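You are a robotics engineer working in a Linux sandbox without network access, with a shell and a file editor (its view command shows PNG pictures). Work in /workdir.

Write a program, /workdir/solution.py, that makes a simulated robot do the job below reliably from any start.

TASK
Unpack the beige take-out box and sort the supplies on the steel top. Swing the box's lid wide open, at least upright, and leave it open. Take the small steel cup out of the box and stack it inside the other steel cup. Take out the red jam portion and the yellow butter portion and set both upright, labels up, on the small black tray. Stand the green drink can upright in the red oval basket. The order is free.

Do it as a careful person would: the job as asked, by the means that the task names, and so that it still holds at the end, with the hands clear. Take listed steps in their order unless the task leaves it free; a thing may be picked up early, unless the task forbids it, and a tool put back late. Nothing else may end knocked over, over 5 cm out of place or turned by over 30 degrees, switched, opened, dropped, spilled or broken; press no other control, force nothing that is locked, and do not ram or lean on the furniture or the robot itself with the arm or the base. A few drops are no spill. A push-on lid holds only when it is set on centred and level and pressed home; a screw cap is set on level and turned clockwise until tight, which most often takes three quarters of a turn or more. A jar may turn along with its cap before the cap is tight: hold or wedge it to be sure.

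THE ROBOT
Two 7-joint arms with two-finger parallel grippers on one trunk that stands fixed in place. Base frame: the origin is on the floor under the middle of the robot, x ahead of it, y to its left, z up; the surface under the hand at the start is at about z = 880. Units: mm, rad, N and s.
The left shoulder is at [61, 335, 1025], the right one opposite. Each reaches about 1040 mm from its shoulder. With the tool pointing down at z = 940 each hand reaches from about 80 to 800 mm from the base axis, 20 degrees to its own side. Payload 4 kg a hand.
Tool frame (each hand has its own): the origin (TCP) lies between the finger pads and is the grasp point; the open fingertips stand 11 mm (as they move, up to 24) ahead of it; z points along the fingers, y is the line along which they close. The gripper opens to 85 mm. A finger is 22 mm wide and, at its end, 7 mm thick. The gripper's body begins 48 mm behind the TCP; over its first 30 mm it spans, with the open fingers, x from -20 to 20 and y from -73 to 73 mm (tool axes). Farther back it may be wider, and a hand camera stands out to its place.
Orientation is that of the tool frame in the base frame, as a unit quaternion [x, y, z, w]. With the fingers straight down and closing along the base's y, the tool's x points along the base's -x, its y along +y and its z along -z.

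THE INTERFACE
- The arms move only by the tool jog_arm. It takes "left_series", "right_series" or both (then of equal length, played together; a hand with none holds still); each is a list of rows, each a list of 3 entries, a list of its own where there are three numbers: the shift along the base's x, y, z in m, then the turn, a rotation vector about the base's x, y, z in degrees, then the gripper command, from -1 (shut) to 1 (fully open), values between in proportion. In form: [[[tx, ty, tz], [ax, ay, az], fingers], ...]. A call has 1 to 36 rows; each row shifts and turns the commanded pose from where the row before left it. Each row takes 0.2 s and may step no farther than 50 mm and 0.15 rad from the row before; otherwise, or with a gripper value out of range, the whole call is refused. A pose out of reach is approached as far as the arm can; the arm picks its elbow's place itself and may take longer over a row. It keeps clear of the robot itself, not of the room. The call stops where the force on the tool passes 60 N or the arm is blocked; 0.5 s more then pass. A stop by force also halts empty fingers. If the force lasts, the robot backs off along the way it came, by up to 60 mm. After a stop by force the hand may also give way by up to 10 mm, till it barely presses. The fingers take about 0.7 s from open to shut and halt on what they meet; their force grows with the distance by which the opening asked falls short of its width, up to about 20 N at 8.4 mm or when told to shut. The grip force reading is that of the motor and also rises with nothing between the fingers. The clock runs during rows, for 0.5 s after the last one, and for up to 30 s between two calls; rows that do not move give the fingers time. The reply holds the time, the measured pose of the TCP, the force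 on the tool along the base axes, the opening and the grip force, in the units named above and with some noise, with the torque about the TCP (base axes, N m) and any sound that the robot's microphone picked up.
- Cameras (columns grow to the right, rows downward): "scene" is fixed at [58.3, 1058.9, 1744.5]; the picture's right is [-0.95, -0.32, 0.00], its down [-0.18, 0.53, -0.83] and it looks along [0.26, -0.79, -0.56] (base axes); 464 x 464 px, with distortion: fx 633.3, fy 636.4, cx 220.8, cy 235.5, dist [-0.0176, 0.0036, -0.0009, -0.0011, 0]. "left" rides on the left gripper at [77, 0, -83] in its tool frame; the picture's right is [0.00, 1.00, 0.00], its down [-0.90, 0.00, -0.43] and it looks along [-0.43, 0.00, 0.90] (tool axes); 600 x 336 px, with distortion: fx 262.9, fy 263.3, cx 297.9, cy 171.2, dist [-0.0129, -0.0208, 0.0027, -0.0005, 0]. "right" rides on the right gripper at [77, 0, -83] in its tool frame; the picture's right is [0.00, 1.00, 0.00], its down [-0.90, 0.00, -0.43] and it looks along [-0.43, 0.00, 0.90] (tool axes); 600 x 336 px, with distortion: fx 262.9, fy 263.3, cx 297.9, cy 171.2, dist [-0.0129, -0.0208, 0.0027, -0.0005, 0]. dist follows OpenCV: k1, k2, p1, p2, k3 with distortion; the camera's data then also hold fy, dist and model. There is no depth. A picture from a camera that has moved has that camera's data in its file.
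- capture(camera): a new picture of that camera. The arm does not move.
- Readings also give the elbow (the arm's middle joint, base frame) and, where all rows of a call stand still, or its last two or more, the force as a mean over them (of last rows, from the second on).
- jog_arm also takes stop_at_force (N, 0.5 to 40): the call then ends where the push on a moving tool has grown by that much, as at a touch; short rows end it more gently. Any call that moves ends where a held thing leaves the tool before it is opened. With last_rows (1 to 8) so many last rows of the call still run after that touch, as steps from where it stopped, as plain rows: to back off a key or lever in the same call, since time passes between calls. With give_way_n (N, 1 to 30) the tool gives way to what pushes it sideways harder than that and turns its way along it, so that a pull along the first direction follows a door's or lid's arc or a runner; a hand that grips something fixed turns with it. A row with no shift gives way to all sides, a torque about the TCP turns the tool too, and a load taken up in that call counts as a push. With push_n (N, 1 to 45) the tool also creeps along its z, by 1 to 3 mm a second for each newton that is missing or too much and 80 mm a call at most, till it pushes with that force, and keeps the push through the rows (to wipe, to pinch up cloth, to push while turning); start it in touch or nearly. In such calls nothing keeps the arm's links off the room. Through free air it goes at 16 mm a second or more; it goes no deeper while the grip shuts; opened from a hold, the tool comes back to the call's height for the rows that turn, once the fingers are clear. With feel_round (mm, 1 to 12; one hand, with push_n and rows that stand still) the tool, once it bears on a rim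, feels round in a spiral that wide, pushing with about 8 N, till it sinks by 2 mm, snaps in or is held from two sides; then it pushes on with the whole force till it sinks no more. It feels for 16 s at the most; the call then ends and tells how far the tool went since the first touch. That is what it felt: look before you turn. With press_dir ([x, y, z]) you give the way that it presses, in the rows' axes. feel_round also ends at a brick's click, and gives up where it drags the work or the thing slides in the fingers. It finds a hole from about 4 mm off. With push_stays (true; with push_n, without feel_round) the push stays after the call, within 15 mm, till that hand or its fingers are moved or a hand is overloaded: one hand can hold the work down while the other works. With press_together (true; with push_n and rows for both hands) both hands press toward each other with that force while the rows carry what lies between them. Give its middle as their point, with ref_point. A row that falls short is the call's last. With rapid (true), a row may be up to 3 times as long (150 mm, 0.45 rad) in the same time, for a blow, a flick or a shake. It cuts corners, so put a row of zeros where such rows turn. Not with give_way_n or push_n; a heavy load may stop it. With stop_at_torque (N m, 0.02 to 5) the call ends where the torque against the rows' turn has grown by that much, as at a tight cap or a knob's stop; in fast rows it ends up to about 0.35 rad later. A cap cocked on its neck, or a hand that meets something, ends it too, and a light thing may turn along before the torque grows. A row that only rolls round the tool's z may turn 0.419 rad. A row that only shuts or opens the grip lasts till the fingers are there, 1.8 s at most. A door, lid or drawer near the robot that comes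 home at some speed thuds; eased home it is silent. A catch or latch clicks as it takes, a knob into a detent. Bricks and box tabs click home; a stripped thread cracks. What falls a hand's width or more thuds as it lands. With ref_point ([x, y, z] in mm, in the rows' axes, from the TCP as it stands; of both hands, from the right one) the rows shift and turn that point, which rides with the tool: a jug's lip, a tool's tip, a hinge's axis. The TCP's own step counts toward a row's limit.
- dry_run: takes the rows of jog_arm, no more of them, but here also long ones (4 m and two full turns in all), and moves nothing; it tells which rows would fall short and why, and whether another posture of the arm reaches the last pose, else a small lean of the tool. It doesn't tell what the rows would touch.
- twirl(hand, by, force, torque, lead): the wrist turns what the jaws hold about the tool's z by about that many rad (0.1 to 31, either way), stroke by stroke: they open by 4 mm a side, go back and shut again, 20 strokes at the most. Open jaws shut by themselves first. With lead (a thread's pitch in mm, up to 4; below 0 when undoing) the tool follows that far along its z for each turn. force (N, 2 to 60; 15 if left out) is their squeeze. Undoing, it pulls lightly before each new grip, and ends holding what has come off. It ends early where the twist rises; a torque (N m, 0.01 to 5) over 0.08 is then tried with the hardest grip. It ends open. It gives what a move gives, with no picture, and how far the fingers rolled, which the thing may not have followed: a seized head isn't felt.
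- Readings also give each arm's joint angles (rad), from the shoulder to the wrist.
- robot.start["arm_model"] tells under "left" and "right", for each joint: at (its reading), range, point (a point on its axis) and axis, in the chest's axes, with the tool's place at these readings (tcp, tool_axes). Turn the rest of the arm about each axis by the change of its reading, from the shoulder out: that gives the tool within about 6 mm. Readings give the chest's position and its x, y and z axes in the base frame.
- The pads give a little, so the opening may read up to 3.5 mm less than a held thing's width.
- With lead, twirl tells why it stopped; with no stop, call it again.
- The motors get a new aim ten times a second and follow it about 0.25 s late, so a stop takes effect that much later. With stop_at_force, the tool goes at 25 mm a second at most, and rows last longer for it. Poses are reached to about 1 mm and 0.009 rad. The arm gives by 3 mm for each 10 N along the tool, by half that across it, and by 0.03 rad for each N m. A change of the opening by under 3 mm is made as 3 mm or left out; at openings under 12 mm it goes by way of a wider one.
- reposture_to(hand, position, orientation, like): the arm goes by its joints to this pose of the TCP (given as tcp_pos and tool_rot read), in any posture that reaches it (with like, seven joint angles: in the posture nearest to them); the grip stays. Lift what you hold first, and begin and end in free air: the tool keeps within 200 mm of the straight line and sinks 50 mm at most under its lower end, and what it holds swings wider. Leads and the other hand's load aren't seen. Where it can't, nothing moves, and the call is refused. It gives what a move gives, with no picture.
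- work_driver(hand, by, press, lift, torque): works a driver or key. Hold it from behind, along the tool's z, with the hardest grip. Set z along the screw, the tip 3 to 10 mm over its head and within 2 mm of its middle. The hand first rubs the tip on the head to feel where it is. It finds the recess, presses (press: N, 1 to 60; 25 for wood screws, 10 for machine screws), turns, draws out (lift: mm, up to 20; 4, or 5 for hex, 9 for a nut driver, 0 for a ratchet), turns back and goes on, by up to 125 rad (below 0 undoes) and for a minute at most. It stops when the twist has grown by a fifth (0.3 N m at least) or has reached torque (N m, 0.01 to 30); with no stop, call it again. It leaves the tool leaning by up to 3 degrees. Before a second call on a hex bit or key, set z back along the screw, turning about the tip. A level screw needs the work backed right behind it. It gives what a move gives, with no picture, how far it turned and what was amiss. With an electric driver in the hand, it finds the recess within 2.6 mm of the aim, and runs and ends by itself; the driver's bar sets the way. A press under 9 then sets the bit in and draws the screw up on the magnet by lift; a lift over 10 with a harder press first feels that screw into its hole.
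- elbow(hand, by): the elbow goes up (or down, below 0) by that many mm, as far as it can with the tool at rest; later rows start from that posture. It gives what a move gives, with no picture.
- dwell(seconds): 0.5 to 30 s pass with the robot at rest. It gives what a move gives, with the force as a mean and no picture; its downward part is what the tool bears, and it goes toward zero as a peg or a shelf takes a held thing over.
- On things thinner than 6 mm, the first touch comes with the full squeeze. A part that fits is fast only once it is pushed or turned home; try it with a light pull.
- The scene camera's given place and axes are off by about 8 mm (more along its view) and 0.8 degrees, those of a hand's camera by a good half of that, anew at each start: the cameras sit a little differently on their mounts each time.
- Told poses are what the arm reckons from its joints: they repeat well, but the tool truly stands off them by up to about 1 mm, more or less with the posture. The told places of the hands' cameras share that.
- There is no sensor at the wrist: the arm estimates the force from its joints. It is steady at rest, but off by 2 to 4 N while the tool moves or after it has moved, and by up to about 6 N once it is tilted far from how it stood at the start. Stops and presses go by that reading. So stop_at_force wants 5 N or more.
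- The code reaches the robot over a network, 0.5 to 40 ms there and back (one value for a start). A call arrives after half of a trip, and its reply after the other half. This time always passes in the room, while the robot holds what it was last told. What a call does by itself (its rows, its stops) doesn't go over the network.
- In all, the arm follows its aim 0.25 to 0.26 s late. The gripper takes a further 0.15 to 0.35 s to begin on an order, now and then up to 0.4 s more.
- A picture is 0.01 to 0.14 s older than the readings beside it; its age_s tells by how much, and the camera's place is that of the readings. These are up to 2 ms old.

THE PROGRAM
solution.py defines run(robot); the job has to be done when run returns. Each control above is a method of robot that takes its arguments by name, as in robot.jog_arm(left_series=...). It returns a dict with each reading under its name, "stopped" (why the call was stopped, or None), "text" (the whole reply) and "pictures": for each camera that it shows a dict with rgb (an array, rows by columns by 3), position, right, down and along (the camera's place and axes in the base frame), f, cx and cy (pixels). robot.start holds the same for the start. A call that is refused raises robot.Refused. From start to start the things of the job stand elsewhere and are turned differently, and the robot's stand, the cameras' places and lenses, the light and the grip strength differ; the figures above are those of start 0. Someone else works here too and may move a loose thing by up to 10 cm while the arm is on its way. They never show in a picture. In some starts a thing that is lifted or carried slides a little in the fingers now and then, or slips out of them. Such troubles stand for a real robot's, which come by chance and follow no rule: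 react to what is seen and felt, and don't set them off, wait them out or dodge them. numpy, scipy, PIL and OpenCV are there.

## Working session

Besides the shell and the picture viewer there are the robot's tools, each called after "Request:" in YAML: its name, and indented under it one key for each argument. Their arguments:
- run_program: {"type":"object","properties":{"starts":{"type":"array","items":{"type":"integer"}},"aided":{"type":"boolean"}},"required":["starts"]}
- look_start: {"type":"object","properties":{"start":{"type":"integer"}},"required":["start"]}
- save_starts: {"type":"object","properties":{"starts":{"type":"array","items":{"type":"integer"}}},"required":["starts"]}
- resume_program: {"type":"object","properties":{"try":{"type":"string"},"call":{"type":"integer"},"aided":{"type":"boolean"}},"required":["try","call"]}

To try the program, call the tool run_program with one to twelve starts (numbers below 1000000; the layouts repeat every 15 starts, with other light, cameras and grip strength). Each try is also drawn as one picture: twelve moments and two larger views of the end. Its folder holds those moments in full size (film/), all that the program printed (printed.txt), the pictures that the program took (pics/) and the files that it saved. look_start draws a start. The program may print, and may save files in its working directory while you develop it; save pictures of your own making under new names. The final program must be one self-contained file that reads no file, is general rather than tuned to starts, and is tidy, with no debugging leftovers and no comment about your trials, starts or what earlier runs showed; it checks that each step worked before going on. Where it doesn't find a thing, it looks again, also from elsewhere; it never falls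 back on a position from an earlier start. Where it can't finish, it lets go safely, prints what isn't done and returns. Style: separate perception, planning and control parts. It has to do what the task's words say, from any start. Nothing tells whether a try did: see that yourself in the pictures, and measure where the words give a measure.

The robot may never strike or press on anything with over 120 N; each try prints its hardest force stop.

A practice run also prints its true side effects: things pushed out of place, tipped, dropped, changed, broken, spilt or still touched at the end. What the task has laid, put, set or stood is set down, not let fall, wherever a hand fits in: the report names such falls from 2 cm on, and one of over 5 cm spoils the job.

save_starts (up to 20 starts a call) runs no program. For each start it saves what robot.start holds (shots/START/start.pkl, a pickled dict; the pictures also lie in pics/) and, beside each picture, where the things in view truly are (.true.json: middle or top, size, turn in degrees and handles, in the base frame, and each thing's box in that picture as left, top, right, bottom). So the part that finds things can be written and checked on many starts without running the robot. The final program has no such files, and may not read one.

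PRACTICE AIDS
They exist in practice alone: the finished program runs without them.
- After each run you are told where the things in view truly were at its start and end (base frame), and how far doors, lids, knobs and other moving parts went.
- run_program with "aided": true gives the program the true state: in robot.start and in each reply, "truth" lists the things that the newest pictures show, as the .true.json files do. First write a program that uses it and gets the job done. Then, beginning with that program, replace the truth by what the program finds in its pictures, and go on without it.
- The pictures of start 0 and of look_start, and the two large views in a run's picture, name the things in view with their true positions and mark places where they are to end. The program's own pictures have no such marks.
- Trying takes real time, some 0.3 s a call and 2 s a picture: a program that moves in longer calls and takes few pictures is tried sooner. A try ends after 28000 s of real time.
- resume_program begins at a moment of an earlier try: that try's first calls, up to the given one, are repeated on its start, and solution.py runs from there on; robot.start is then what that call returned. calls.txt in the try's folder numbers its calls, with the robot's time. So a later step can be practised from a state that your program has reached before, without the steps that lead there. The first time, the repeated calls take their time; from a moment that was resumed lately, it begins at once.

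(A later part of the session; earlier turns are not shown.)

View /tmp/m.png

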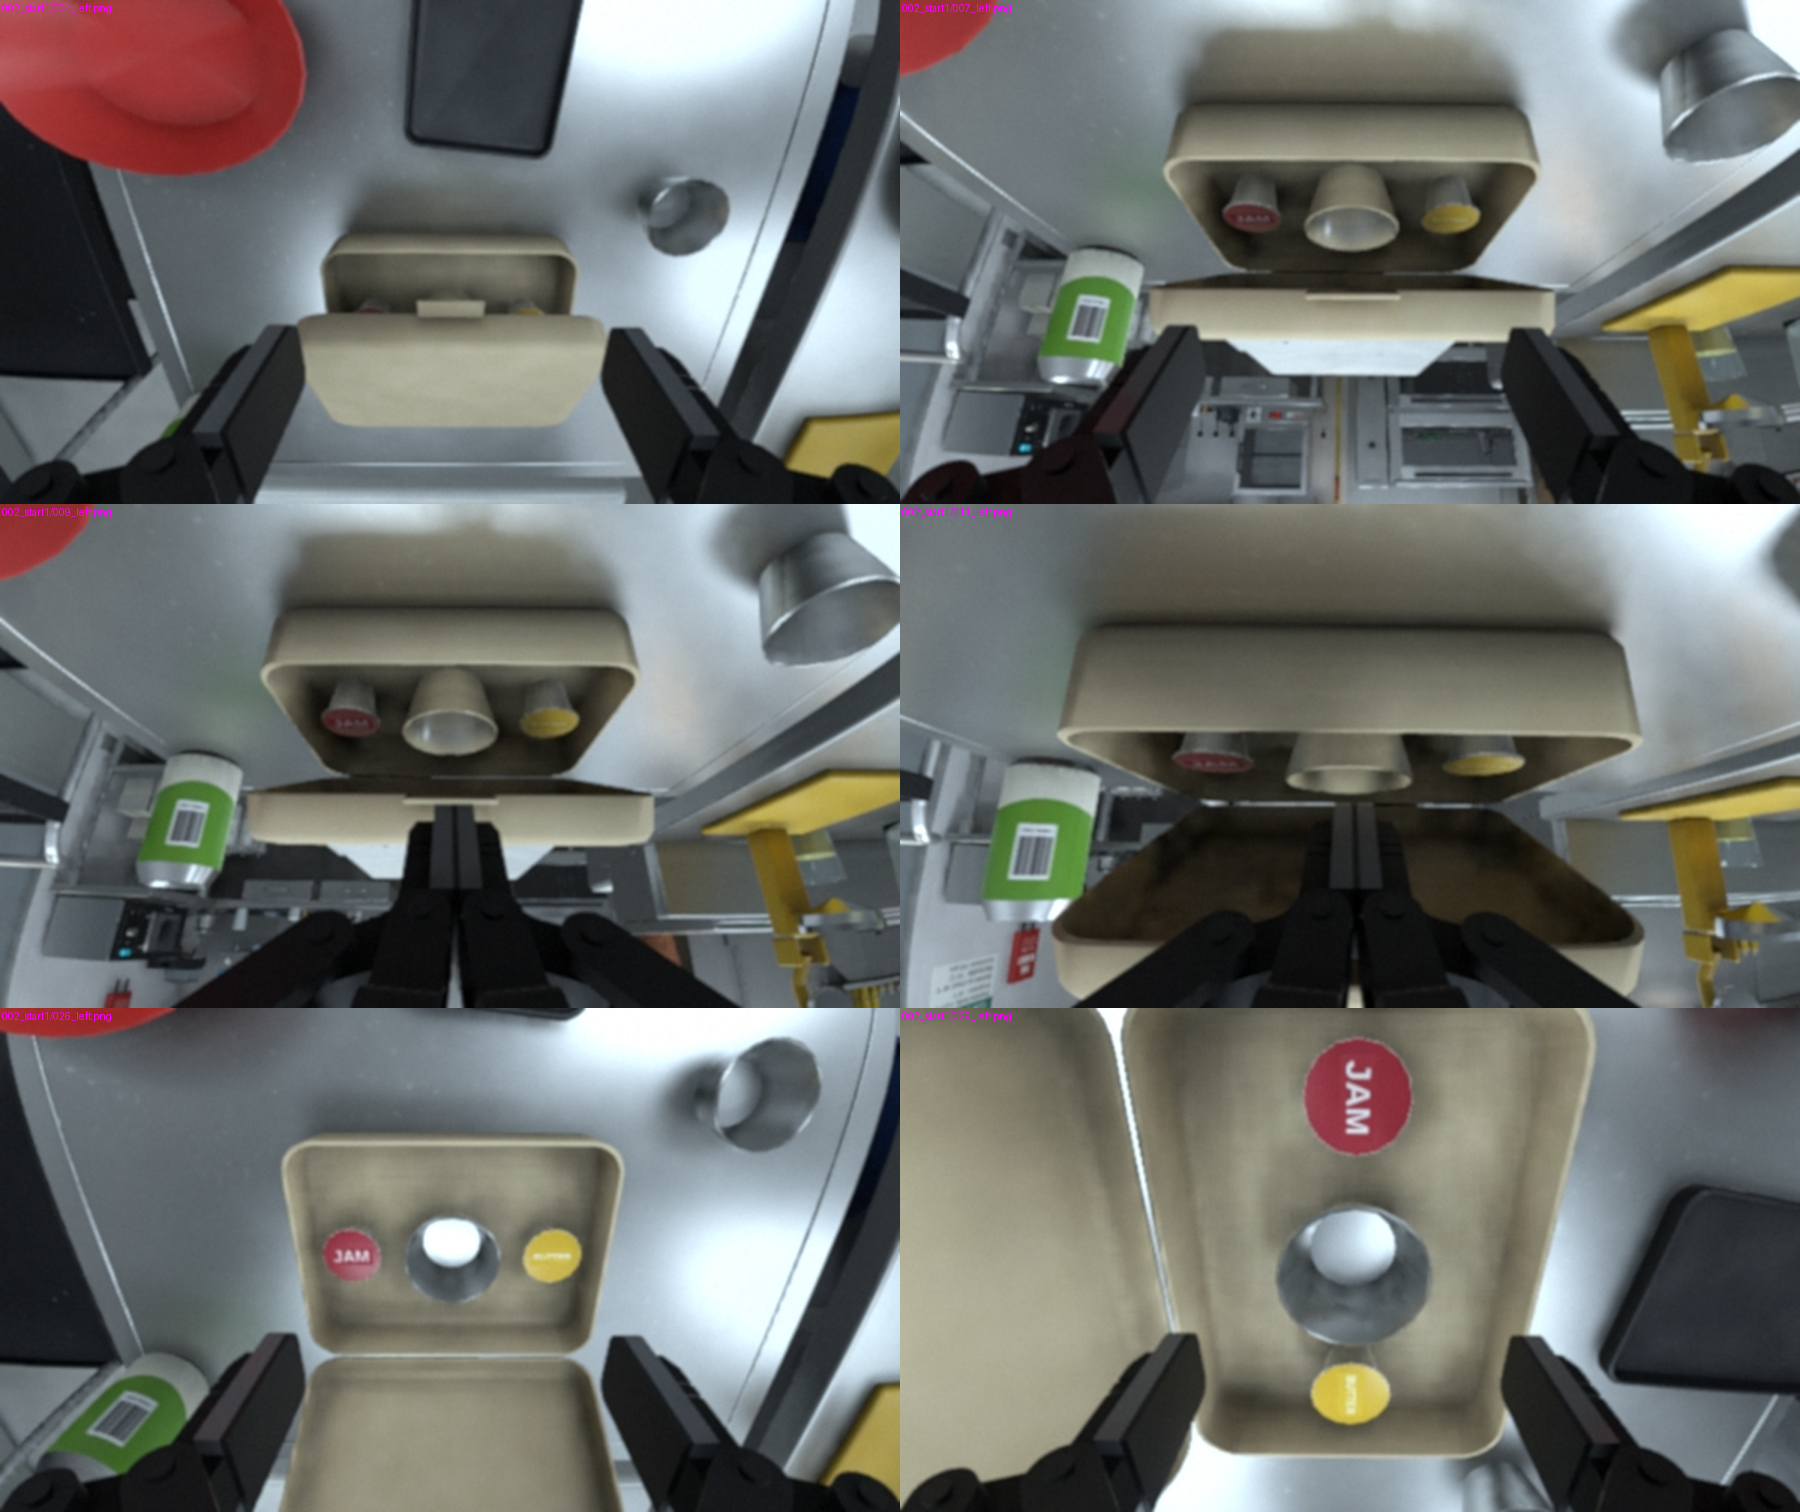

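```bash
cd /workdir; cat > dev/p0_head.py <<'E'
"""Unpack a take-out box and sort the supplies on the steel top.

Parts: shapes, perception, planning, control, and the job that ties them together.
Lengths are in mm and angles in degrees, in the robot's base frame unless said otherwise.
"""
from dataclasses import dataclass, field, replace

import cv2
import numpy as np
from scipy import ndimage
from scipy.spatial.transform import Rotation

E
cat > dev/p1_shapes.py <<'E'
# ======================================================================================
# Shapes
# ======================================================================================

UP = np.array([0.0, 0.0, 1.0])
TOP_Z = 880.0
HANDS = ("left", "right")
SIDE = {"left": 1, "right": -1}

BOX_HALF, BOX_HEIGHT, BOX_CORNER, BOX_FLOOR = np.array([75.0, 100.0]), 40.0, 18.0, 4.0
LID_DEPTH, LID_TAB = 26.0, 166.0
TRAY_HALF, TRAY_HEIGHT, TRAY_CORNER, TRAY_FLOOR = np.array([85.0, 55.0]), 14.0, 10.0, 4.0
BASKET_HALF, BASKET_FOOT_HALF = np.array([113.0, 78.0]), np.array([75.0, 45.0])
BASKET_HEIGHT, BASKET_FLOOR = 44.0, 4.0


@dataclass(frozen=True)
class Round:
    """A thing that is round about its axis, and how the fingers take it."""
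    foot_radius: float
    top_radius: float
    height: float
    grip_below_top: float     # where the pads bear, down from the top
    grip_overlap: float       # how far the fingertips reach past that place
    opening: float            # of the fingers as they come down round it


PORTION = Round(14.0, 19.0, 27.5, 0.0, 17.0, 54.0)
CUP = Round(22.0, 31.0, 37.0, 0.0, 13.0, 80.0)
CAN = Round(33.0, 33.0, 122.0, 28.0, 17.0, 85.0)
ROUND = {"jam": PORTION, "butter": PORTION, "cup": CUP, "other cup": CUP, "can": CAN}


@dataclass
class Thing:
    """Where a thing is: the middle of its foot, its turn, its axis and, of the box, the lid."""
    name: str
    foot: np.ndarray
    yaw: float = 0.0
    axis: np.ndarray = field(default_factory=UP.copy)
    lid: float = 0.0

    def to_local(self, points):
        return (points - self.foot) @ about_z(self.yaw)

    def to_base(self, points):
        return points @ about_z(self.yaw).T + self.foot

    def along(self, height):
        return self.foot + height * self.axis


def about_z(angle):
    c, s = np.cos(np.radians(angle)), np.sin(np.radians(angle))
    return np.array([[c, -s, 0.0], [s, c, 0.0], [0.0, 0.0, 1.0]])


def unit(v):
    return v / np.maximum(np.linalg.norm(v, axis=-1, keepdims=True), 1e-9)


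def lid_frame(angle):
    """The hinge in the box's frame, and the lid's axes as rows: out, sideways, into its hollow."""
    c, s = np.cos(np.radians(angle)), np.sin(np.radians(angle))
    return np.array([BOX_HALF[0], 0.0, BOX_HEIGHT]), np.array([[-c, 0, s], [0, 1.0, 0], [s, 0, c]])


def tip_depth(opening):
    """How far the fingertips stand ahead of the TCP at this opening."""
    return 11.0 + np.sqrt(57.0 ** 2 - (opening / 2 - 6.0) ** 2) - np.sqrt(57.0 ** 2 - 36.5 ** 2)


E
cat > dev/p3_plan.py <<'E'
# ======================================================================================
# Planning
# ======================================================================================
# A pose is [x, y, z, yaw, tilt]. At yaw 0 and tilt 0 the fingers point down and close along y;
# tilt swings them about their closing line, away from the camera's side. Yaw is not wrapped,
# so that a straight line between two poses never runs the wrist through its stop.

HOVER = 45.0


def make_pose(position, yaw, tilt):
    return np.array([*position, yaw, tilt], float)


def tool_axes(poses):
    """The tool's axes, as columns, for one pose or many."""
    poses = np.asarray(poses)
    yaw, tilt = np.radians(poses[..., 3]), np.radians(poses[..., 4])
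    cy, sy, ct, st = np.cos(yaw), np.sin(yaw), np.cos(tilt), np.sin(tilt)
    x = np.stack([-cy * ct, -sy * ct, -st], -1)
    y = np.stack([-sy, cy, 0 * yaw], -1)
    z = np.stack([cy * st, sy * st, -ct], -1)
    return np.stack([x, y, z], -1)


def shifted(pose, shift):
    return make_pose(pose[:3] + shift, *pose[3:])


def backed(pose, distance):
    return shifted(pose, -distance * tool_axes(pose)[:, 2])


def sample_way(way, step, turn):
    """Poses along a list of poses, at most step mm and turn degrees apart, without the first."""
    out = []
    for a, b in zip(way[:-1], way[1:]):
        count = max(np.linalg.norm((b - a)[:3]) / step, np.linalg.norm((b - a)[3:]) / turn, 1.0)
        out.append(np.linspace(a, b, int(np.ceil(count)) + 1)[1:])
    return np.concatenate(out)


def block_points(xs, ys, zs, spacing):
    """Points on the surface of a block."""
    axes = [np.linspace(lo, hi, max(2, int(np.ceil(abs(hi - lo) / spacing)) + 1)) for lo, hi in (xs, ys, zs)]
    grid = np.stack(np.meshgrid(*axes, indexing="ij"), -1)
    inner = np.zeros(grid.shape[:3], bool)
    inner[1:-1, 1:-1, 1:-1] = True
    return grid[~inner]


def circle_points(radius, z, count):
    angle = np.linspace(0, 2 * np.pi, count, endpoint=False)
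    return np.stack([radius * np.cos(angle), radius * np.sin(angle), np.full(count, z)], 1)


def hand_points(opening):
    """Points on the hand, in the tool frame."""
    inner, tip = opening / 2, tip_depth(opening)
    finger = np.concatenate([
        block_points((-11, 11), (inner, inner + 7.5), (tip - 38, tip), 9),
        block_points((-9, 9), (inner + 7.5, inner + 15), (tip - 44, tip - 18), 13),
        block_points((-19, 19), (inner, min(inner + 32, 73)), (tip - 58, tip - 44), 19),
        block_points((-20, 20), (0, 73), (-90, -50), 25)])
    body = [circle_points(48, z, 10) for z in range(-85, -330, -40)]
    cameras = [block_points((45, 105), (-25, 25), (-120, -72), 25), block_points((40, 100), (-48, 48), (-195, -145), 32)]
    return np.concatenate([finger, finger * [1, -1, 1], *body, *cameras])


def round_points(thing):
    """Points on a round thing, in the base frame."""
    shape = ROUND[thing.name]
    rings = [circle_points(shape.foot_radius + f * (shape.top_radius - shape.foot_radius), f * shape.height, 12)
             for f in np.linspace(0, 1, 4)]
    turn = Rotation.align_vectors([thing.axis], [UP])[0]
    return turn.apply(np.concatenate(rings)) + thing.foot


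def outline_distance(xy, half, corner):
    """Signed distance to a rectangle with rounded corners."""
    q = np.abs(xy) - (half - corner)
    return np.linalg.norm(np.maximum(q, 0), axis=-1) + np.minimum(q.max(-1), 0) - corner


def prism_distance(across, along):
    return np.hypot(np.maximum(across, 0), np.maximum(along, 0)) + np.minimum(np.maximum(across, along), 0)


def vessel_distance(outline, z, wall, height, floor):
    """Distance to an open vessel, from the distance to its outline and the height over its foot."""
    return np.minimum(prism_distance(np.abs(outline + wall / 2) - wall / 2, z - height),
                      prism_distance(outline, z - floor))


def lid_distance(box, points):
    hinge, axes = lid_frame(box.lid)
    p = (box.to_local(points) - hinge) @ axes.T
    shell = prism_distance(outline_distance(p[..., :2] - [BOX_HALF[0], 0], BOX_HALF, BOX_CORNER),
                           np.abs(p[..., 2] - LID_DEPTH / 2) - LID_DEPTH / 2)
    tab = prism_distance(outline_distance(p[..., :2] - [LID_TAB - 10, 0], np.array([10.0, 22.0]), 1.0),
                         np.abs(p[..., 2] - 2) - 2)
    return np.minimum(shell, tab)


def thing_distance(thing, points, with_lid=True):
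    """Signed distance from points to a thing."""
    if thing.name in ROUND:
        shape = ROUND[thing.name]
        offset = points - thing.foot
        z = offset @ thing.axis
        radius = np.sqrt(np.maximum((offset ** 2).sum(-1) - z ** 2, 0))
        wall = np.interp(z, [0, shape.height], [shape.foot_radius, shape.top_radius])
        return prism_distance(radius - wall, np.abs(z - shape.height / 2) - shape.height / 2)
    p = thing.to_local(points)
    xy, z = p[..., :2], p[..., 2]
    if thing.name == "tray":
        return vessel_distance(outline_distance(xy, TRAY_HALF, TRAY_CORNER), z, 6.0, TRAY_HEIGHT, TRAY_FLOOR)
    if thing.name == "basket":
        rise = np.clip(z / BASKET_HEIGHT, 0, 1)[..., None]
        half = BASKET_FOOT_HALF + rise * (BASKET_HALF - BASKET_FOOT_HALF)
        size = np.linalg.norm(xy / half, axis=-1)
        outline = size * (size - 1) / np.maximum(np.linalg.norm(xy / half ** 2, axis=-1), 1e-9)
        outline = np.where(size < 0.05, -half.min(-1), outline)
        return vessel_distance(0.75 * outline, z, 3.0, BASKET_HEIGHT, BASKET_FLOOR)
    base = vessel_distance(outline_distance(xy, BOX_HALF, BOX_CORNER), z, 3.0, BOX_HEIGHT, BOX_FLOOR)
    return np.minimum(base, lid_distance(thing, points)) if with_lid else base


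def clearance(poses, points, things, with_lid=True):
    """For each pose, the least distance from the tool-frame points to the top and the things."""
    poses = np.atleast_2d(poses)
    placed = np.einsum("nij,mj->nmi", tool_axes(poses), points) + poses[:, None, :3]
    least = (placed[..., 2] - TOP_Z).min(1)
    for thing in things:
        least = np.minimum(least, thing_distance(thing, placed, with_lid).min(1))
    return least


class Reach:
    """Tells which poses an arm takes with ease, with its elbow up."""

    def __init__(self, start, hand):
        model = start["arm_model"][hand]
        joints = np.array(model["point"])
        self.side = SIDE[hand]
        self.shoulder = joints[1] + start["chest position"]
        self.upper = np.linalg.norm(joints[3] - joints[1])
        self.fore = np.linalg.norm(joints[5] - joints[3])
        self.tool = np.linalg.norm(model["tcp"] - joints[5])
        self.wrist_bend = np.degrees(model["range"][5][1])

    def margin(self, poses):
        """How far each pose is from the arm's limits, in mm or degrees; below 0 it is out."""
        poses = np.atleast_2d(poses)
        axes = tool_axes(poses)
        span = poses[:, :3] - self.tool * axes[:, :, 2] - self.shoulder
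        length = np.linalg.norm(span, axis=1)
        out = unit(span)
        over = unit(UP - out * out[:, 2:])
        inward = (self.upper ** 2 - self.fore ** 2 + length ** 2) / (2 * length)
        elbow = out * inward[:, None] + over * np.sqrt(np.maximum(self.upper ** 2 - inward ** 2, 0))[:, None]
        forearm = unit(span - elbow)
        bend = np.degrees(np.arccos(np.clip((forearm * axes[:, :, 2]).sum(1), -1, 1)))
        hinge = np.cross(forearm, axes[:, :, 2])
        roll = np.degrees(np.arctan2(-(hinge * axes[:, :, 0]).sum(1), (hinge * axes[:, :, 1]).sum(1)))
        rough = poses[:, 3] - np.degrees(np.arctan2(span[:, 1], span[:, 0]))
        roll = self.side * (rough + (roll - rough + 180) % 360 - 180)
        return np.min([self.upper + self.fore - 14 - length, length - 280, self.wrist_bend - 4 - bend, bend - 15,
                       roll - 10, 330 - roll], axis=0)

    def orientations(self, tilts, step=10):
        return [(self.side * yaw, tilt) for yaw in range(-30, 271, step) for tilt in tilts]


@dataclass
class Transfer:
    """One thing taken from one place to another by one hand."""
    hand: str
    grasp: np.ndarray
    release: np.ndarray
    cost: float


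def grip_position(thing, yaw, tilt):
    """Where the TCP is when the fingers hold the thing."""
    shape = ROUND[thing.name]
    ahead = tip_depth(2 * shape.top_radius) - shape.grip_overlap
    return backed(make_pose(thing.along(shape.height - shape.grip_below_top), yaw, tilt), ahead)


def shortfall(value, wanted):
    return np.maximum(wanted - value, 0)


def grip_costs(reach, thing, orientations, obstacles):
    """The poses that hold the thing in these orientations, and how awkward each is to get to."""
    shape = ROUND[thing.name]
    poses = np.array([grip_position(thing, *o) for o in orientations])
    lift = np.array([shifted(p, 55 * UP) for p in poses])
    near = np.array([backed(p, 20.0) for p in poses])
    hover = np.array([backed(p, shape.grip_below_top + HOVER + 30) for p in poses])
    margin = np.min([reach.margin(p) for p in (poses, lift, hover)], axis=0)
    cost = np.full(len(poses), np.inf)
    ok = margin > 0
    if ok.any():
        points = hand_points(shape.opening)
        room = np.min([clearance(p[ok], points, obstacles) for p in (poses, near, hover)], axis=0)
        cost[ok] = np.where(room > 0.5, 1.5 * shortfall(room, 7) ** 2 + 0.3 * shortfall(room, 25), np.inf)
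    return poses, cost + 0.5 * shortfall(margin, 20)


def plan_transfers(reaches, thing, goal, pick_obstacles, place_obstacles, hands=HANDS):
    """Ways to take the thing to the goal, the easiest first."""
    plans = []
    for hand in hands:
        reach = reaches[hand]
        orientations = np.array(reach.orientations(range(-40, 41, 5)), float)
        grasps, grasp_cost = grip_costs(reach, thing, orientations, pick_obstacles)
        releases, release_cost = grip_costs(reach, goal, orientations, place_obstacles)
        yaw, tilt = orientations.T
        cost = (grasp_cost + 0.4 * np.abs(tilt) + 0.01 * tilt ** 2 + 0.02 * np.abs(yaw))[:, None] + release_cost
        cost = np.where(tilt[:, None] == tilt, cost + 0.04 * np.abs(yaw[:, None] - yaw), np.inf)
        cost = cost - 0.02 * SIDE[hand] * (thing.foot[1] + goal.foot[1])
        best = cost.argmin(1)
        plans += [Transfer(hand, grasps[i], releases[j], cost[i, j]) for i, j in enumerate(best) if np.isfinite(cost[i, j])]
    return sorted(plans, key=lambda plan: plan.cost)


def rest_pose(hand):
    return make_pose((330.0, SIDE[hand] * 310.0, 1180.0), SIDE[hand] * 30.0, 0.0)


def plan_route(reach, start, end, points, obstacles, lowest, margin):
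    """A way from start to end that rises, crosses no lower than lowest and sinks again."""
    def at(pose, z):
        return make_pose((pose[0], pose[1], max(z, pose[2])), *pose[3:])

    def drawn_in(pose, z):
        pose = at(pose, z)
        return shifted(pose, 110.0 * unit((reach.shoulder - pose[:3]) * [1, 1, 0]))

    best, best_score = None, -np.inf
    for z in lowest + np.array([0, 8, 16, 25, 40, 60, 90, 130, 170, 220]):
        a, b = at(start, z), at(end, z)
        for middle in ([], [drawn_in((a + b) / 2, z)], [drawn_in(start, z), drawn_in(end, z)]):
            crossing = sample_way([a, a, *middle, b], 12.0, 6.0)
            way = [start, a, *middle, b, end]
            spare = reach.margin(sample_way(way, 30.0, 10.0)).min() + 6
            score = min(clearance(crossing, points, obstacles).min() - margin, 0) + 5 * min(spare, 0)
            if score == 0:
                return way[1:]
            if score > best_score:
                best, best_score = way[1:], score
    return best if best_score > 3 - margin else None


def lid_way(box, yaw, tilt, final):
    """Poses that slip the shut fingers under the lid's front edge and push it back to final."""
    axes = tool_axes(make_pose(np.zeros(3), yaw, tilt))
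    corner = tip_depth(0.0) * axes[:, 2] - 11.0 * axes[:, 0]

    def pose(angle, out, deep):
        hinge, lid_axes = lid_frame(angle)
        return make_pose(box.to_base(hinge + np.array([out, 0, deep]) @ lid_axes) - corner, yaw, tilt)

    def on_arc(angle):
        return pose(angle, np.interp(angle, [40, 55, 70, 85], [135, 125, 110, 100]),
                    np.interp(angle, [40, 55, 70, 85], [-5, 5, 20, 24]))

    if box.lid < 50:
        entry = [pose(box.lid, 215, 0), pose(box.lid, 185, -22), pose(box.lid, 135, -22)]
    else:
        entry = [backed(on_arc(box.lid - 10), 90), on_arc(box.lid - 10)]
    arc = [on_arc(angle) for angle in np.linspace(min(box.lid + 12, final), final, 10)]
    return entry + arc + [shifted(backed(arc[-1], 70), box.to_base(np.array([-50.0, 0, 0])) - box.foot)]


def plan_lid(reaches, box, obstacles, final):
    """Hands and ways that open the lid, the easiest first."""
    plans = []
    for hand in HANDS:
        for turn in (0, -10, 10, -20, 20):
            for tilt in (50, 45, 55, 40):
                way = lid_way(box, box.yaw + turn, tilt, final)
                spare = reaches[hand].margin(np.array(way)).min()
                room = clearance(np.array(way), hand_points(0.0), obstacles, with_lid=False).min()
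                if spare > 0 and room > 2:
                    cost = (abs(turn) + abs(tilt - 50) + shortfall(spare, 20) + 2 * shortfall(room, 15)
                            - 0.02 * SIDE[hand] * box.foot[1])
                    plans.append((cost, hand, way))
    return [plan[1:] for plan in sorted(plans, key=lambda plan: plan[0])]


E
cat > dev/p4_ctrl.py <<'E'
# ======================================================================================
# Control
# ======================================================================================

MAX_ROWS = 36


class Arms:
    """Moves the hands and keeps the newest readings."""

    def __init__(self, robot):
        self.robot = robot
        self.readings = robot.start
        self.opening = {hand: 85.0 for hand in HANDS}
        self.yaw = {hand: 0.0 for hand in HANDS}

    def frame(self, hand):
        """The measured place and axes of the tool."""
        return (np.array(self.readings[hand + "_tcp_pos"], float),
                Rotation.from_quat(self.readings[hand + "_tool_rot"]).as_matrix())

    def pose(self, hand):
        position, axes = self.frame(hand)
        yaw = np.degrees(np.arctan2(-axes[0, 1], axes[1, 1]))
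        yaw = self.yaw[hand] + (yaw - self.yaw[hand] + 180) % 360 - 180
        return make_pose(position, yaw, np.degrees(np.arctan2(-axes[2, 0], -axes[2, 2])))

    def width(self, hand):
        return self.readings[hand + "_width"]

    def rows(self, hand, poses):
        position, axes = self.frame(hand)
        fingers = float(np.clip(self.opening[hand] / 42.5 - 1, -1, 1))
        rows = []
        for pose, next_axes in zip(poses, tool_axes(poses)):
            turn = Rotation.from_matrix(next_axes @ axes.T).as_rotvec(degrees=True)
            rows.append([((pose[:3] - position) / 1000).tolist(), turn.tolist(), fingers])
            position, axes = pose[:3], next_axes
        return rows

    def send(self, hand, rows, **options):
        self.readings = self.robot.jog_arm(**{hand + "_series": rows}, **options)
        trace(self, hand, rows, options)
        return self.readings["stopped"]

    def move(self, hand, way, step=40.0, turn=7.0, **options):
        """Follows the poses; gives the reason where the arm stopped early, else None."""
        poses = sample_way([self.pose(hand), *way], step, turn)
        for first in range(0, len(poses), MAX_ROWS):
            part = poses[first:first + MAX_ROWS]
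            before = self.pose(hand)
            stopped = self.send(hand, self.rows(hand, part), **options)
            passed = np.vstack([before, part])
            nearest = np.linalg.norm(passed[:, :3] - self.frame(hand)[0], axis=1).argmin() if stopped else -1
            self.yaw[hand] = passed[nearest, 3]
            if stopped:
                return stopped
        return None

    def can_follow(self, hand, way):
        poses = sample_way([self.pose(hand), *way], 400.0, 60.0)[:MAX_ROWS]
        reply = self.robot.dry_run(**{hand + "_series": self.rows(hand, poses)})
        if "fall short" in reply["text"]: print("   dry:", reply["text"])
        return "would fall short" not in reply["text"]

    def set_fingers(self, hand, opening):
        self.opening[hand] = opening
        self.send(hand, [[[0, 0, 0], [0, 0, 0], float(np.clip(opening / 42.5 - 1, -1, 1))]])
        return self.width(hand)


E
cat > dev/aid_job.py <<'E'
import json
LOG=[]
def trace(arms,h,rows,opt):
    r=arms.readings
    extra={k:v for k,v in r.items() if k not in ('text','truth','pictures','time','stopped') and not k.startswith(('left','right','chest'))}
    print('  t',r['time'],h,len(rows),'pos',np.round(arms.pose(h)).astype(int).tolist(),'F',r[h+'_wrist_force'],'w',r[h+'_width'],'g',r[h+'_gripper_force'],'q',np.round(r[h+'_joint angles'],1).tolist(),'STOP '+str(r['stopped']) if r['stopped'] else '',extra or '')
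NAMES={'jam portion':'jam','butter portion':'butter','drink can':'can','bill tray':'tray','serving basket':'basket','take-out box':'box'}
class Eyes:
    def __init__(s,robot,arms):
        s.robot=robot;s.arms=arms;s.things={};s.raw={}
        s.take(robot.start['truth'])
    def take(s,truth):
        cups=[t for t in truth if t['name']=='sauce cup']
        prep=[t for t in truth if t['name']=='sauce cup prep']
        for t in truth:
            n=NAMES.get(t['name'])
            if t['name']=='sauce cup':
                c=np.array(t['centre'])
                if prep: n='other cup' if np.linalg.norm(c-np.array(prep[0]['top'])-[0,0,14])<3 else 'cup'
                else: n='other cup' if 'other cup' in s.things and np.linalg.norm(c-s.things['other cup'].along(18))<2 else 'cup'
            if t['name']=='take-out box lid':
                p=np.array(t['pivot']); ax=t['axis']; yaw=np.degrees(np.arctan2(-ax[0],ax[1]))
                s.things['box']=Thing('box',p-about_z(yaw)@[75,0,40],yaw,lid=t['now'])
            if n and n!='box':
                new=Thing(n,np.array([*t['centre'][:2],t['foot_top_z'][0]]),t['yaw'])
                if n in s.things and np.linalg.norm(new.foot-s.things[n].foot)>2: print('   moved',n,s.things[n].foot,'->',t)
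                s.things[n]=new; s.raw[n]=t
    def look(s,cam,tag):
        rep=s.robot.capture(camera=cam); s.take(rep['truth'])
        p=rep['pictures'][cam]
        LOG.append(dict(tag=tag,cam=cam,truth=rep['truth'],pos=p['position'].tolist(),readings={k:v for k,v in s.arms.readings.items() if k.startswith(cam)}))
        json.dump(LOG,open('log.json','w'))
class Job:
    def __init__(s,robot):
        s.arms=Arms(robot); s.eyes=Eyes(robot,s.arms); s.reach={h:Reach(robot.start,h) for h in HANDS}; s.things=s.eyes.things
    def others(s,*names): return [t for n,t in s.things.items() if n not in names]
    def travel(s,h,pose):
        way=plan_route(s.reach[h],s.arms.pose(h),pose,hand_points(s.arms.opening[h]),s.others(),1050.,20.)
        if way is None: print('NO ROUTE',h,pose); raise RuntimeError
        s.arms.move(h,way)
    def use(s,h):
        o='left' if h=='right' else 'right'
        if np.linalg.norm((s.arms.pose(o)-rest_pose(o))[:3])>10: s.travel(o,rest_pose(o))
    def goal(s,name):
        T=s.things
        if name=='can': return Thing(name,T['basket'].foot+BASKET_FLOOR*UP),['basket']
        if name=='cup': return Thing(name,T['other cup'].foot+13*UP),['other cup']
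        return Thing(name,T['tray'].to_base(np.array([38. if name=='jam' else -38.,0,TRAY_FLOOR]))),[]
    def transfer(s,name):
        A=s.arms; shape=ROUND[name]
        goal,skip=s.goal(name)
        plans=plan_transfers(s.reach,s.things[name],goal,s.others(name),s.others(name,*skip))
        print(name,'plans',len(plans),[(p.hand,p.grasp[3:].tolist(),p.release[3],round(p.cost,1)) for p in plans[:3]])
        for plan in plans[:5]:
            h=plan.hand; s.use(h)
            if A.can_follow(h,[backed(plan.grasp,100),plan.grasp,shifted(plan.grasp,55*UP),shifted(plan.release,55*UP),plan.release]): break
        if A.opening[h]!=85: A.set_fingers(h,85)
        s.travel(h,backed(plan.grasp,shape.grip_below_top+HOVER+50)); s.eyes.look(h,'far '+name)
        for i in range(3):
            g=grip_position(s.things[name],*plan.grasp[3:])
            A.opening[h]=shape.opening
            A.move(h,[backed(g,shape.grip_below_top+HOVER)],step=20); s.eyes.look(h,'near '+name)
            g2=grip_position(s.things[name],*plan.grasp[3:])
            if np.linalg.norm(g2-g)<2: break
        if A.move(h,[g2],step=5,stop_at_force=8): print('touch on way down')
        w=A.set_fingers(h,0); s.eyes.look(h,'held '+name)
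        pos,axes=A.frame(h); held=(round_points(s.things[name])-pos)@axes
        goal,skip=s.goal(name)
        rel=grip_position(goal,*plan.release[3:])
        pts=np.concatenate([hand_points(w),held])
        way=plan_route(s.reach[h],A.pose(h),shifted(rel,38*UP),pts,s.others(name),A.pose(h)[2]+15,10.)
        st=A.move(h,way,step=22,turn=5); s.eyes.look(h,'carried '+name)
        if st:
            A.robot.dwell(seconds=2); s.eyes.look(h,'lost '+name); s.eyes.look('scene','lost '+name); A.set_fingers(h,85); A.move(h,[backed(A.pose(h),80)]); s.eyes.look(h,'lost2 '+name); return False
        goal,skip=s.goal(name); rel2=grip_position(goal,*plan.release[3:])
        if np.linalg.norm(rel2-rel)>3: A.move(h,[shifted(rel2,38*UP)],step=15); s.eyes.look(h,'carried2 '+name)
        A.move(h,[shifted(rel2,18*UP)],step=10)
        A.move(h,[shifted(rel2,-3*UP)],step=2,stop_at_force=6); s.eyes.look(h,'down '+name)
        A.set_fingers(h,shape.opening)
        A.move(h,[backed(A.pose(h),shape.grip_below_top+HOVER+30)],step=15); s.eyes.look(h,'placed '+name)
        print('  result',s.eyes.raw[name],'goal',goal.foot)
        return np.linalg.norm(s.things[name].foot-s.goal(name)[0].foot)<15
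    def lid(s):
        A=s.arms
        plans=plan_lid(s.reach,s.things['box'],s.others(),113.)
        print('lid plans',len(plans),[(h,w[0][3:].tolist()) for h,w in plans[:3]])
        for h,way in plans[:4]:
            s.use(h)
            if A.can_follow(h,way): break
        if A.opening[h]!=85: A.set_fingers(h,85)
        s.travel(h,shifted(way[0],[-10,0,40])); s.eyes.look(h,'lid0')
        way=lid_way(s.things['box'],*way[0][3:],113.)
        A.set_fingers(h,0); A.move(h,way[:1],step=20);s.eyes.look(h,'lid1')
        A.move(h,way[1:],step=12); A.set_fingers(h,85); s.eyes.look(h,'lid2')
        print('  lid',s.things['box'])
def run(robot):
    j=Job(robot); A=j.arms
    for h in HANDS:
        sd=SIDE[h]
        A.move(h,[make_pose((600,sd*150,1180),sd*10,-5)]); j.eyes.look(h,'survey')
        A.move(h,[make_pose((430,sd*120,1180),sd*20,-15)]); j.eyes.look(h,'survey')
        A.move(h,[rest_pose(h)])
    for name in ('can','lid','butter','jam','cup'):
        if name=='lid': j.lid(); continue
        for i in range(3):
            if j.transfer(name): break
            if j.eyes.raw[name]['tilt']>20: break
    for h in HANDS:
        j.use(h); sd=SIDE[h]
        if A.opening[h]!=85: A.set_fingers(h,85)
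        j.travel(h,make_pose((520,sd*130,1170),sd*15,-10)); j.eyes.look(h,'final')
    j.travel('right',rest_pose('right'))
E
cat dev/p0_head.py dev/p1_shapes.py dev/p3_plan.py dev/p4_ctrl.py dev/aid_job.py > solution.py
cat > dev/t_plan.py <<'E'
import sys,pickle,json,time; sys.path.insert(0,'/workdir')
from solution import *
class R: pass
for s in range(15):
    r=R(); r.start=pickle.load(open(f'/workdir/shots/{s}/start.pkl','rb'))
    r.start['truth']=sum([json.load(open(f'/workdir/shots/{s}/pics/000_{c}.true.json'))['things'] for c in ('scene','left','right')],[])
    j=Job(r)
    if 'other cup' not in j.things:
        p=[t for t in r.start['truth'] if t['name']=='sauce cup prep'][0]; j.things['other cup']=Thing('other cup',np.array([*p['top'][:2],880.]))
    print('start',s,j.things['box'].foot, j.reach['left'].margin(j.arms.pose('left')),j.reach['right'].margin(j.arms.pose('right')),j.reach['right'].margin(rest_pose('right')))
    for name in ('can','lid','butter','jam','cup'):
        t0=time.time()
        if name=='lid':
            pl=plan_lid(j.reach,j.things['box'],j.others(),113.); print('  lid',len(pl),[(h,w[0][3:].tolist()) for h,w in pl[:2]],round(time.time()-t0,2)); j.things['box'].lid=115; continue
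        goal,skip=j.goal(name)
        plans=plan_transfers(j.reach,j.things[name],goal,j.others(name),j.others(name,*skip))
        print('  ',name,len(plans),[(p.hand,p.grasp[3:].tolist(),float(p.release[3]),round(float(p.cost),1)) for p in plans[:2]],round(time.time()-t0,2))
        j.things[name]=goal
E
python3 dev/t_plan.py
```

```text
start 0 [492.  50. 880.] [15.162083] [14.6412565] [14.5765708]
   can 167 [('right', [-20.0, 10.0], -20.0, -0.7), ('right', [-10.0, 10.0], -10.0, 0.9)] 1.13
  lid 36 [('right', [0.0, 50.0]), ('left', [0.0, 50.0])] 0.2
   butter 257 [('left', [80.0, 0.0], 80.0, 5.7), ('left', [90.0, 0.0], 90.0, 5.9)] 2.13
   jam 282 [('left', [80.0, 0.0], 80.0, 6.8), ('left', [90.0, 0.0], 90.0, 7.0)] 2.17
   cup 587 [('left', [30.0, 0.0], 30.0, -6.7), ('left', [20.0, 0.0], 30.0, -6.5)] 1.64
start 1 [562.  50. 880.] [14.92334146] [14.77527102] [14.5543042]
   can 198 [('right', [-20.0, 10.0], -20.0, -1.5), ('right', [-30.0, 10.0], -30.0, -1.3)] 1.08
  lid 35 [('right', [0.0, 50.0]), ('left', [0.0, 50.0])] 0.18
   butter 222 [('left', [100.0, 0.0], 140.0, 6.9), ('left', [90.0, 0.0], 140.0, 7.1)] 1.96
   jam 249 [('left', [100.0, 0.0], 140.0, 9.7), ('left', [90.0, 0.0], 140.0, 9.9)] 2.19
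   cup 645 [('left', [20.0, 0.0], 20.0, -5.1), ('left', [10.0, 0.0], 20.0, -4.9)] 1.82
start 2 [666.   0. 880.] [8.22907567] [7.82957191] [14.67590869]
   can 161 [('right', [-20.0, 10.0], -20.0, -1.2), ('right', [-140.0, -10.0], -140.0, -0.0)] 0.9
  lid 33 [('right', [0.0, 50.0]), ('left', [0.0, 50.0])] 0.22
   butter 118 [('left', [100.0, -5.0], 100.0, 10.7), ('left', [90.0, -5.0], 90.0, 11.5)] 1.78
   jam 117 [('right', [-100.0, -5.0], -100.0, 12.9), ('right', [-110.0, -5.0], -110.0, 13.6)] 1.68
   cup 213 [('left', [10.0, 10.0], 20.0, 0.6), ('left', [0.0, 10.0], 20.0, 0.8)] 0.79
start 3 [725. -50. 880.] [13.83660568] [6.59260299] [14.71239839]
   can 90 [('right', [-20.0, 20.0], -20.0, 3.2), ('right', [-10.0, 15.0], -10.0, 4.7)] 0.74
  lid 25 [('left', [0.0, 50.0]), ('right', [0.0, 50.0])] 0.19
   butter 28 [('left', [100.0, -25.0], 90.0, 26.7), ('left', [110.0, -20.0], 80.0, 29.1)] 1.22
   jam 30 [('right', [-110.0, -15.0], -110.0, 21.0), ('right', [-100.0, -20.0], -100.0, 22.6)] 1.44
   cup 137 [('left', [150.0, -20.0], 150.0, 13.7), ('left', [140.0, -20.0], 140.0, 14.4)] 0.55
start 4 [641.   0. 880.] [14.97560609] [14.50468294] [14.56462696]
   can 185 [('right', [-20.0, 10.0], -20.0, -1.8), ('right', [-30.0, 10.0], -30.0, -1.6)] 1.15
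  lid 33 [('left', [0.0, 50.0]), ('right', [0.0, 50.0])] 0.2
   butter 159 [('left', [80.0, 0.0], 60.0, 4.6), ('left', [90.0, 0.0], 60.0, 5.2)] 1.42
   jam 111 [('left', [100.0, -15.0], 80.0, 16.8), ('left', [110.0, -10.0], 70.0, 18.1)] 1.17
   cup 432 [('left', [0.0, 5.0], 0.0, -1.3), ('left', [10.0, 5.0], 10.0, -0.2)] 1.52
start 5 [708. -50. 880.] [8.93082969] [15.08346391] [14.57538988]
   can 157 [('right', [-120.0, -10.0], -120.0, -0.2), ('right', [-130.0, -10.0], -130.0, 0.9)] 0.85
  lid 29 [('left', [0.0, 50.0]), ('right', [0.0, 50.0])] 0.19
   butter 48 [('left', [100.0, -20.0], 90.0, 24.4), ('left', [110.0, -15.0], 110.0, 25.2)] 1.51
   jam 53 [('right', [-110.0, -10.0], -110.0, 15.1), ('right', [-100.0, -10.0], -100.0, 16.8)] 1.53
   cup 174 [('left', [0.0, 20.0], 10.0, 11.7), ('left', [140.0, -20.0], 140.0, 12.0)] 0.75
start 6 [752.   0. 880.] [14.84584164] [15.08580941] [14.56426918]
   can 127 [('right', [-20.0, 15.0], -20.0, -0.3), ('right', [-30.0, 15.0], -30.0, -0.1)] 0.8
  lid 18 [('left', [0.0, 50.0]), ('right', [0.0, 50.0])] 0.24
   butter 15 [('left', [100.0, -30.0], 100.0, 32.8), ('left', [100.0, -25.0], 100.0, 33.3)] 1.25
   jam 16 [('right', [-100.0, -30.0], -100.0, 36.0), ('right', [-100.0, -25.0], -100.0, 36.5)] 0.99
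   cup 123 [('left', [150.0, -20.0], 150.0, 11.3), ('left', [160.0, -20.0], 160.0, 11.7)] 0.65
start 7 [694.   0. 880.] [14.23989392] [14.7673773] [14.51087723]
   can 282 [('right', [-30.0, 5.0], -30.0, -2.4), ('right', [-40.0, 5.0], -40.0, -2.4)] 0.99
  lid 30 [('right', [0.0, 50.0]), ('left', [0.0, 50.0])] 0.19
   butter 62 [('left', [110.0, -10.0], 110.0, 13.4), ('left', [100.0, -10.0], 100.0, 14.1)] 1.46
   jam 64 [('right', [-110.0, -10.0], -110.0, 15.6), ('right', [-100.0, -10.0], -100.0, 16.4)] 1.5
   cup 280 [('left', [10.0, 15.0], 10.0, 3.7), ('left', [0.0, 15.0], 10.0, 3.9)] 1.13
start 8 [610.   0. 880.] [14.56697439] [15.15931678] [14.61912834]
   can 296 [('right', [-20.0, 5.0], -20.0, -4.9), ('right', [-30.0, 5.0], -30.0, -4.4)] 1.13
  lid 36 [('right', [0.0, 50.0]), ('left', [0.0, 50.0])] 0.22
   butter 190 [('left', [80.0, 0.0], 40.0, 8.7), ('left', [90.0, 0.0], 40.0, 9.3)] 1.93
   jam 192 [('right', [-100.0, 0.0], -140.0, 9.7), ('right', [-80.0, 0.0], -80.0, 9.7)] 1.85
   cup 586 [('left', [20.0, 0.0], 20.0, -3.9), ('left', [10.0, 0.0], 20.0, -3.7)] 1.58
start 9 [500.   0. 880.] [14.85086626] [6.89879998] [14.55956188]
   can 205 [('right', [-10.0, 10.0], -10.0, 0.9), ('right', [-140.0, -10.0], -140.0, 1.4)] 1.01
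  lid 38 [('left', [0.0, 50.0]), ('right', [0.0, 50.0])] 0.2
   butter 269 [('left', [80.0, 0.0], 40.0, 10.1), ('left', [100.0, 0.0], 150.0, 10.7)] 2.25
   jam 274 [('right', [-80.0, 0.0], -30.0, 8.8), ('right', [-100.0, 0.0], -140.0, 9.0)] 2.19
   cup 750 [('left', [30.0, 0.0], 30.0, -2.8), ('left', [10.0, 0.0], 10.0, -2.8)] 1.84
start 10 [538.   0. 880.] [7.54717257] [14.42946698] [14.57035502]
   can 211 [('right', [-10.0, 10.0], -10.0, -1.1), ('right', [-20.0, 10.0], -20.0, -0.9)] 1.04
  lid 36 [('left', [0.0, 50.0]), ('right', [0.0, 50.0])] 0.18
   butter 254 [('left', [80.0, 0.0], 80.0, 5.7), ('left', [90.0, 0.0], 90.0, 5.9)] 2.12
   jam 257 [('left', [80.0, 0.0], 80.0, 6.9), ('left', [90.0, 0.0], 90.0, 7.1)] 1.8
   cup 584 [('left', [20.0, 0.0], 20.0, -4.2), ('left', [30.0, 0.0], 30.0, -4.0)] 1.46
start 11 [730.  12. 880.] [14.51688334] [4.64780286] [14.6140631]
   can 90 [('right', [-20.0, 20.0], -20.0, 5.3), ('right', [-10.0, 20.0], -10.0, 6.5)] 0.71
  lid 25 [('right', [0.0, 50.0]), ('left', [0.0, 50.0])] 0.19
   butter 27 [('left', [110.0, -15.0], 110.0, 22.5), ('left', [100.0, -20.0], 100.0, 23.3)] 1.38
   jam 29 [('right', [-100.0, -25.0], -100.0, 26.6), ('right', [-100.0, -20.0], -100.0, 27.6)] 1.31
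   cup 187 [('left', [0.0, 20.0], 10.0, 7.9), ('left', [10.0, 20.0], 10.0, 8.1)] 0.79
start 12 [708.   0. 880.] [15.05817189] [10.36345501] [14.61356222]
   can 105 [('right', [-10.0, 15.0], -10.0, 3.4), ('right', [-150.0, -15.0], -150.0, 3.7)] 0.69
  lid 28 [('left', [0.0, 50.0]), ('right', [0.0, 50.0])] 0.18
   butter 47 [('left', [100.0, -15.0], 110.0, 20.3), ('left', [110.0, -10.0], 110.0, 21.0)] 1.3
   jam 48 [('right', [-100.0, -15.0], -120.0, 19.0), ('right', [-110.0, -10.0], -120.0, 19.8)] 1.42
   cup 228 [('left', [0.0, 15.0], 10.0, 6.6), ('left', [140.0, -15.0], 140.0, 7.6)] 0.88
start 13 [580.  71. 880.] [15.12093888] [14.91818732] [14.53520747]
   can 253 [('right', [-20.0, 5.0], -20.0, -5.4), ('right', [-30.0, 5.0], -30.0, -5.3)] 1.08
  lid 36 [('right', [0.0, 50.0]), ('left', [0.0, 50.0])] 0.19
   butter 203 [('left', [100.0, 0.0], 110.0, 4.5), ('left', [90.0, 0.0], 110.0, 4.7)] 1.82
   jam 234 [('left', [100.0, 0.0], 110.0, 8.0), ('left', [90.0, 0.0], 110.0, 8.2)] 1.97
   cup 626 [('left', [10.0, 0.0], 10.0, -6.3), ('left', [20.0, 0.0], 20.0, -6.1)] 1.55
start 14 [630.  84. 880.] [7.55301564] [7.10864936] [14.55598035]
   can 392 [('right', [-20.0, 0.0], -20.0, -6.3), ('right', [-30.0, 0.0], -30.0, -6.1)] 1.26
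  lid 32 [('right', [0.0, 50.0]), ('right', [0.0, 45.0])] 0.18
   butter 168 [('left', [100.0, 0.0], 140.0, 5.3), ('left', [80.0, 0.0], 80.0, 5.3)] 1.53
   jam 163 [('left', [80.0, -5.0], 80.0, 10.0), ('left', [100.0, -5.0], 140.0, 10.5)] 1.61
   cup 438 [('left', [30.0, 0.0], 30.0, -6.2), ('left', [20.0, 0.0], 20.0, -6.1)] 1.09
```

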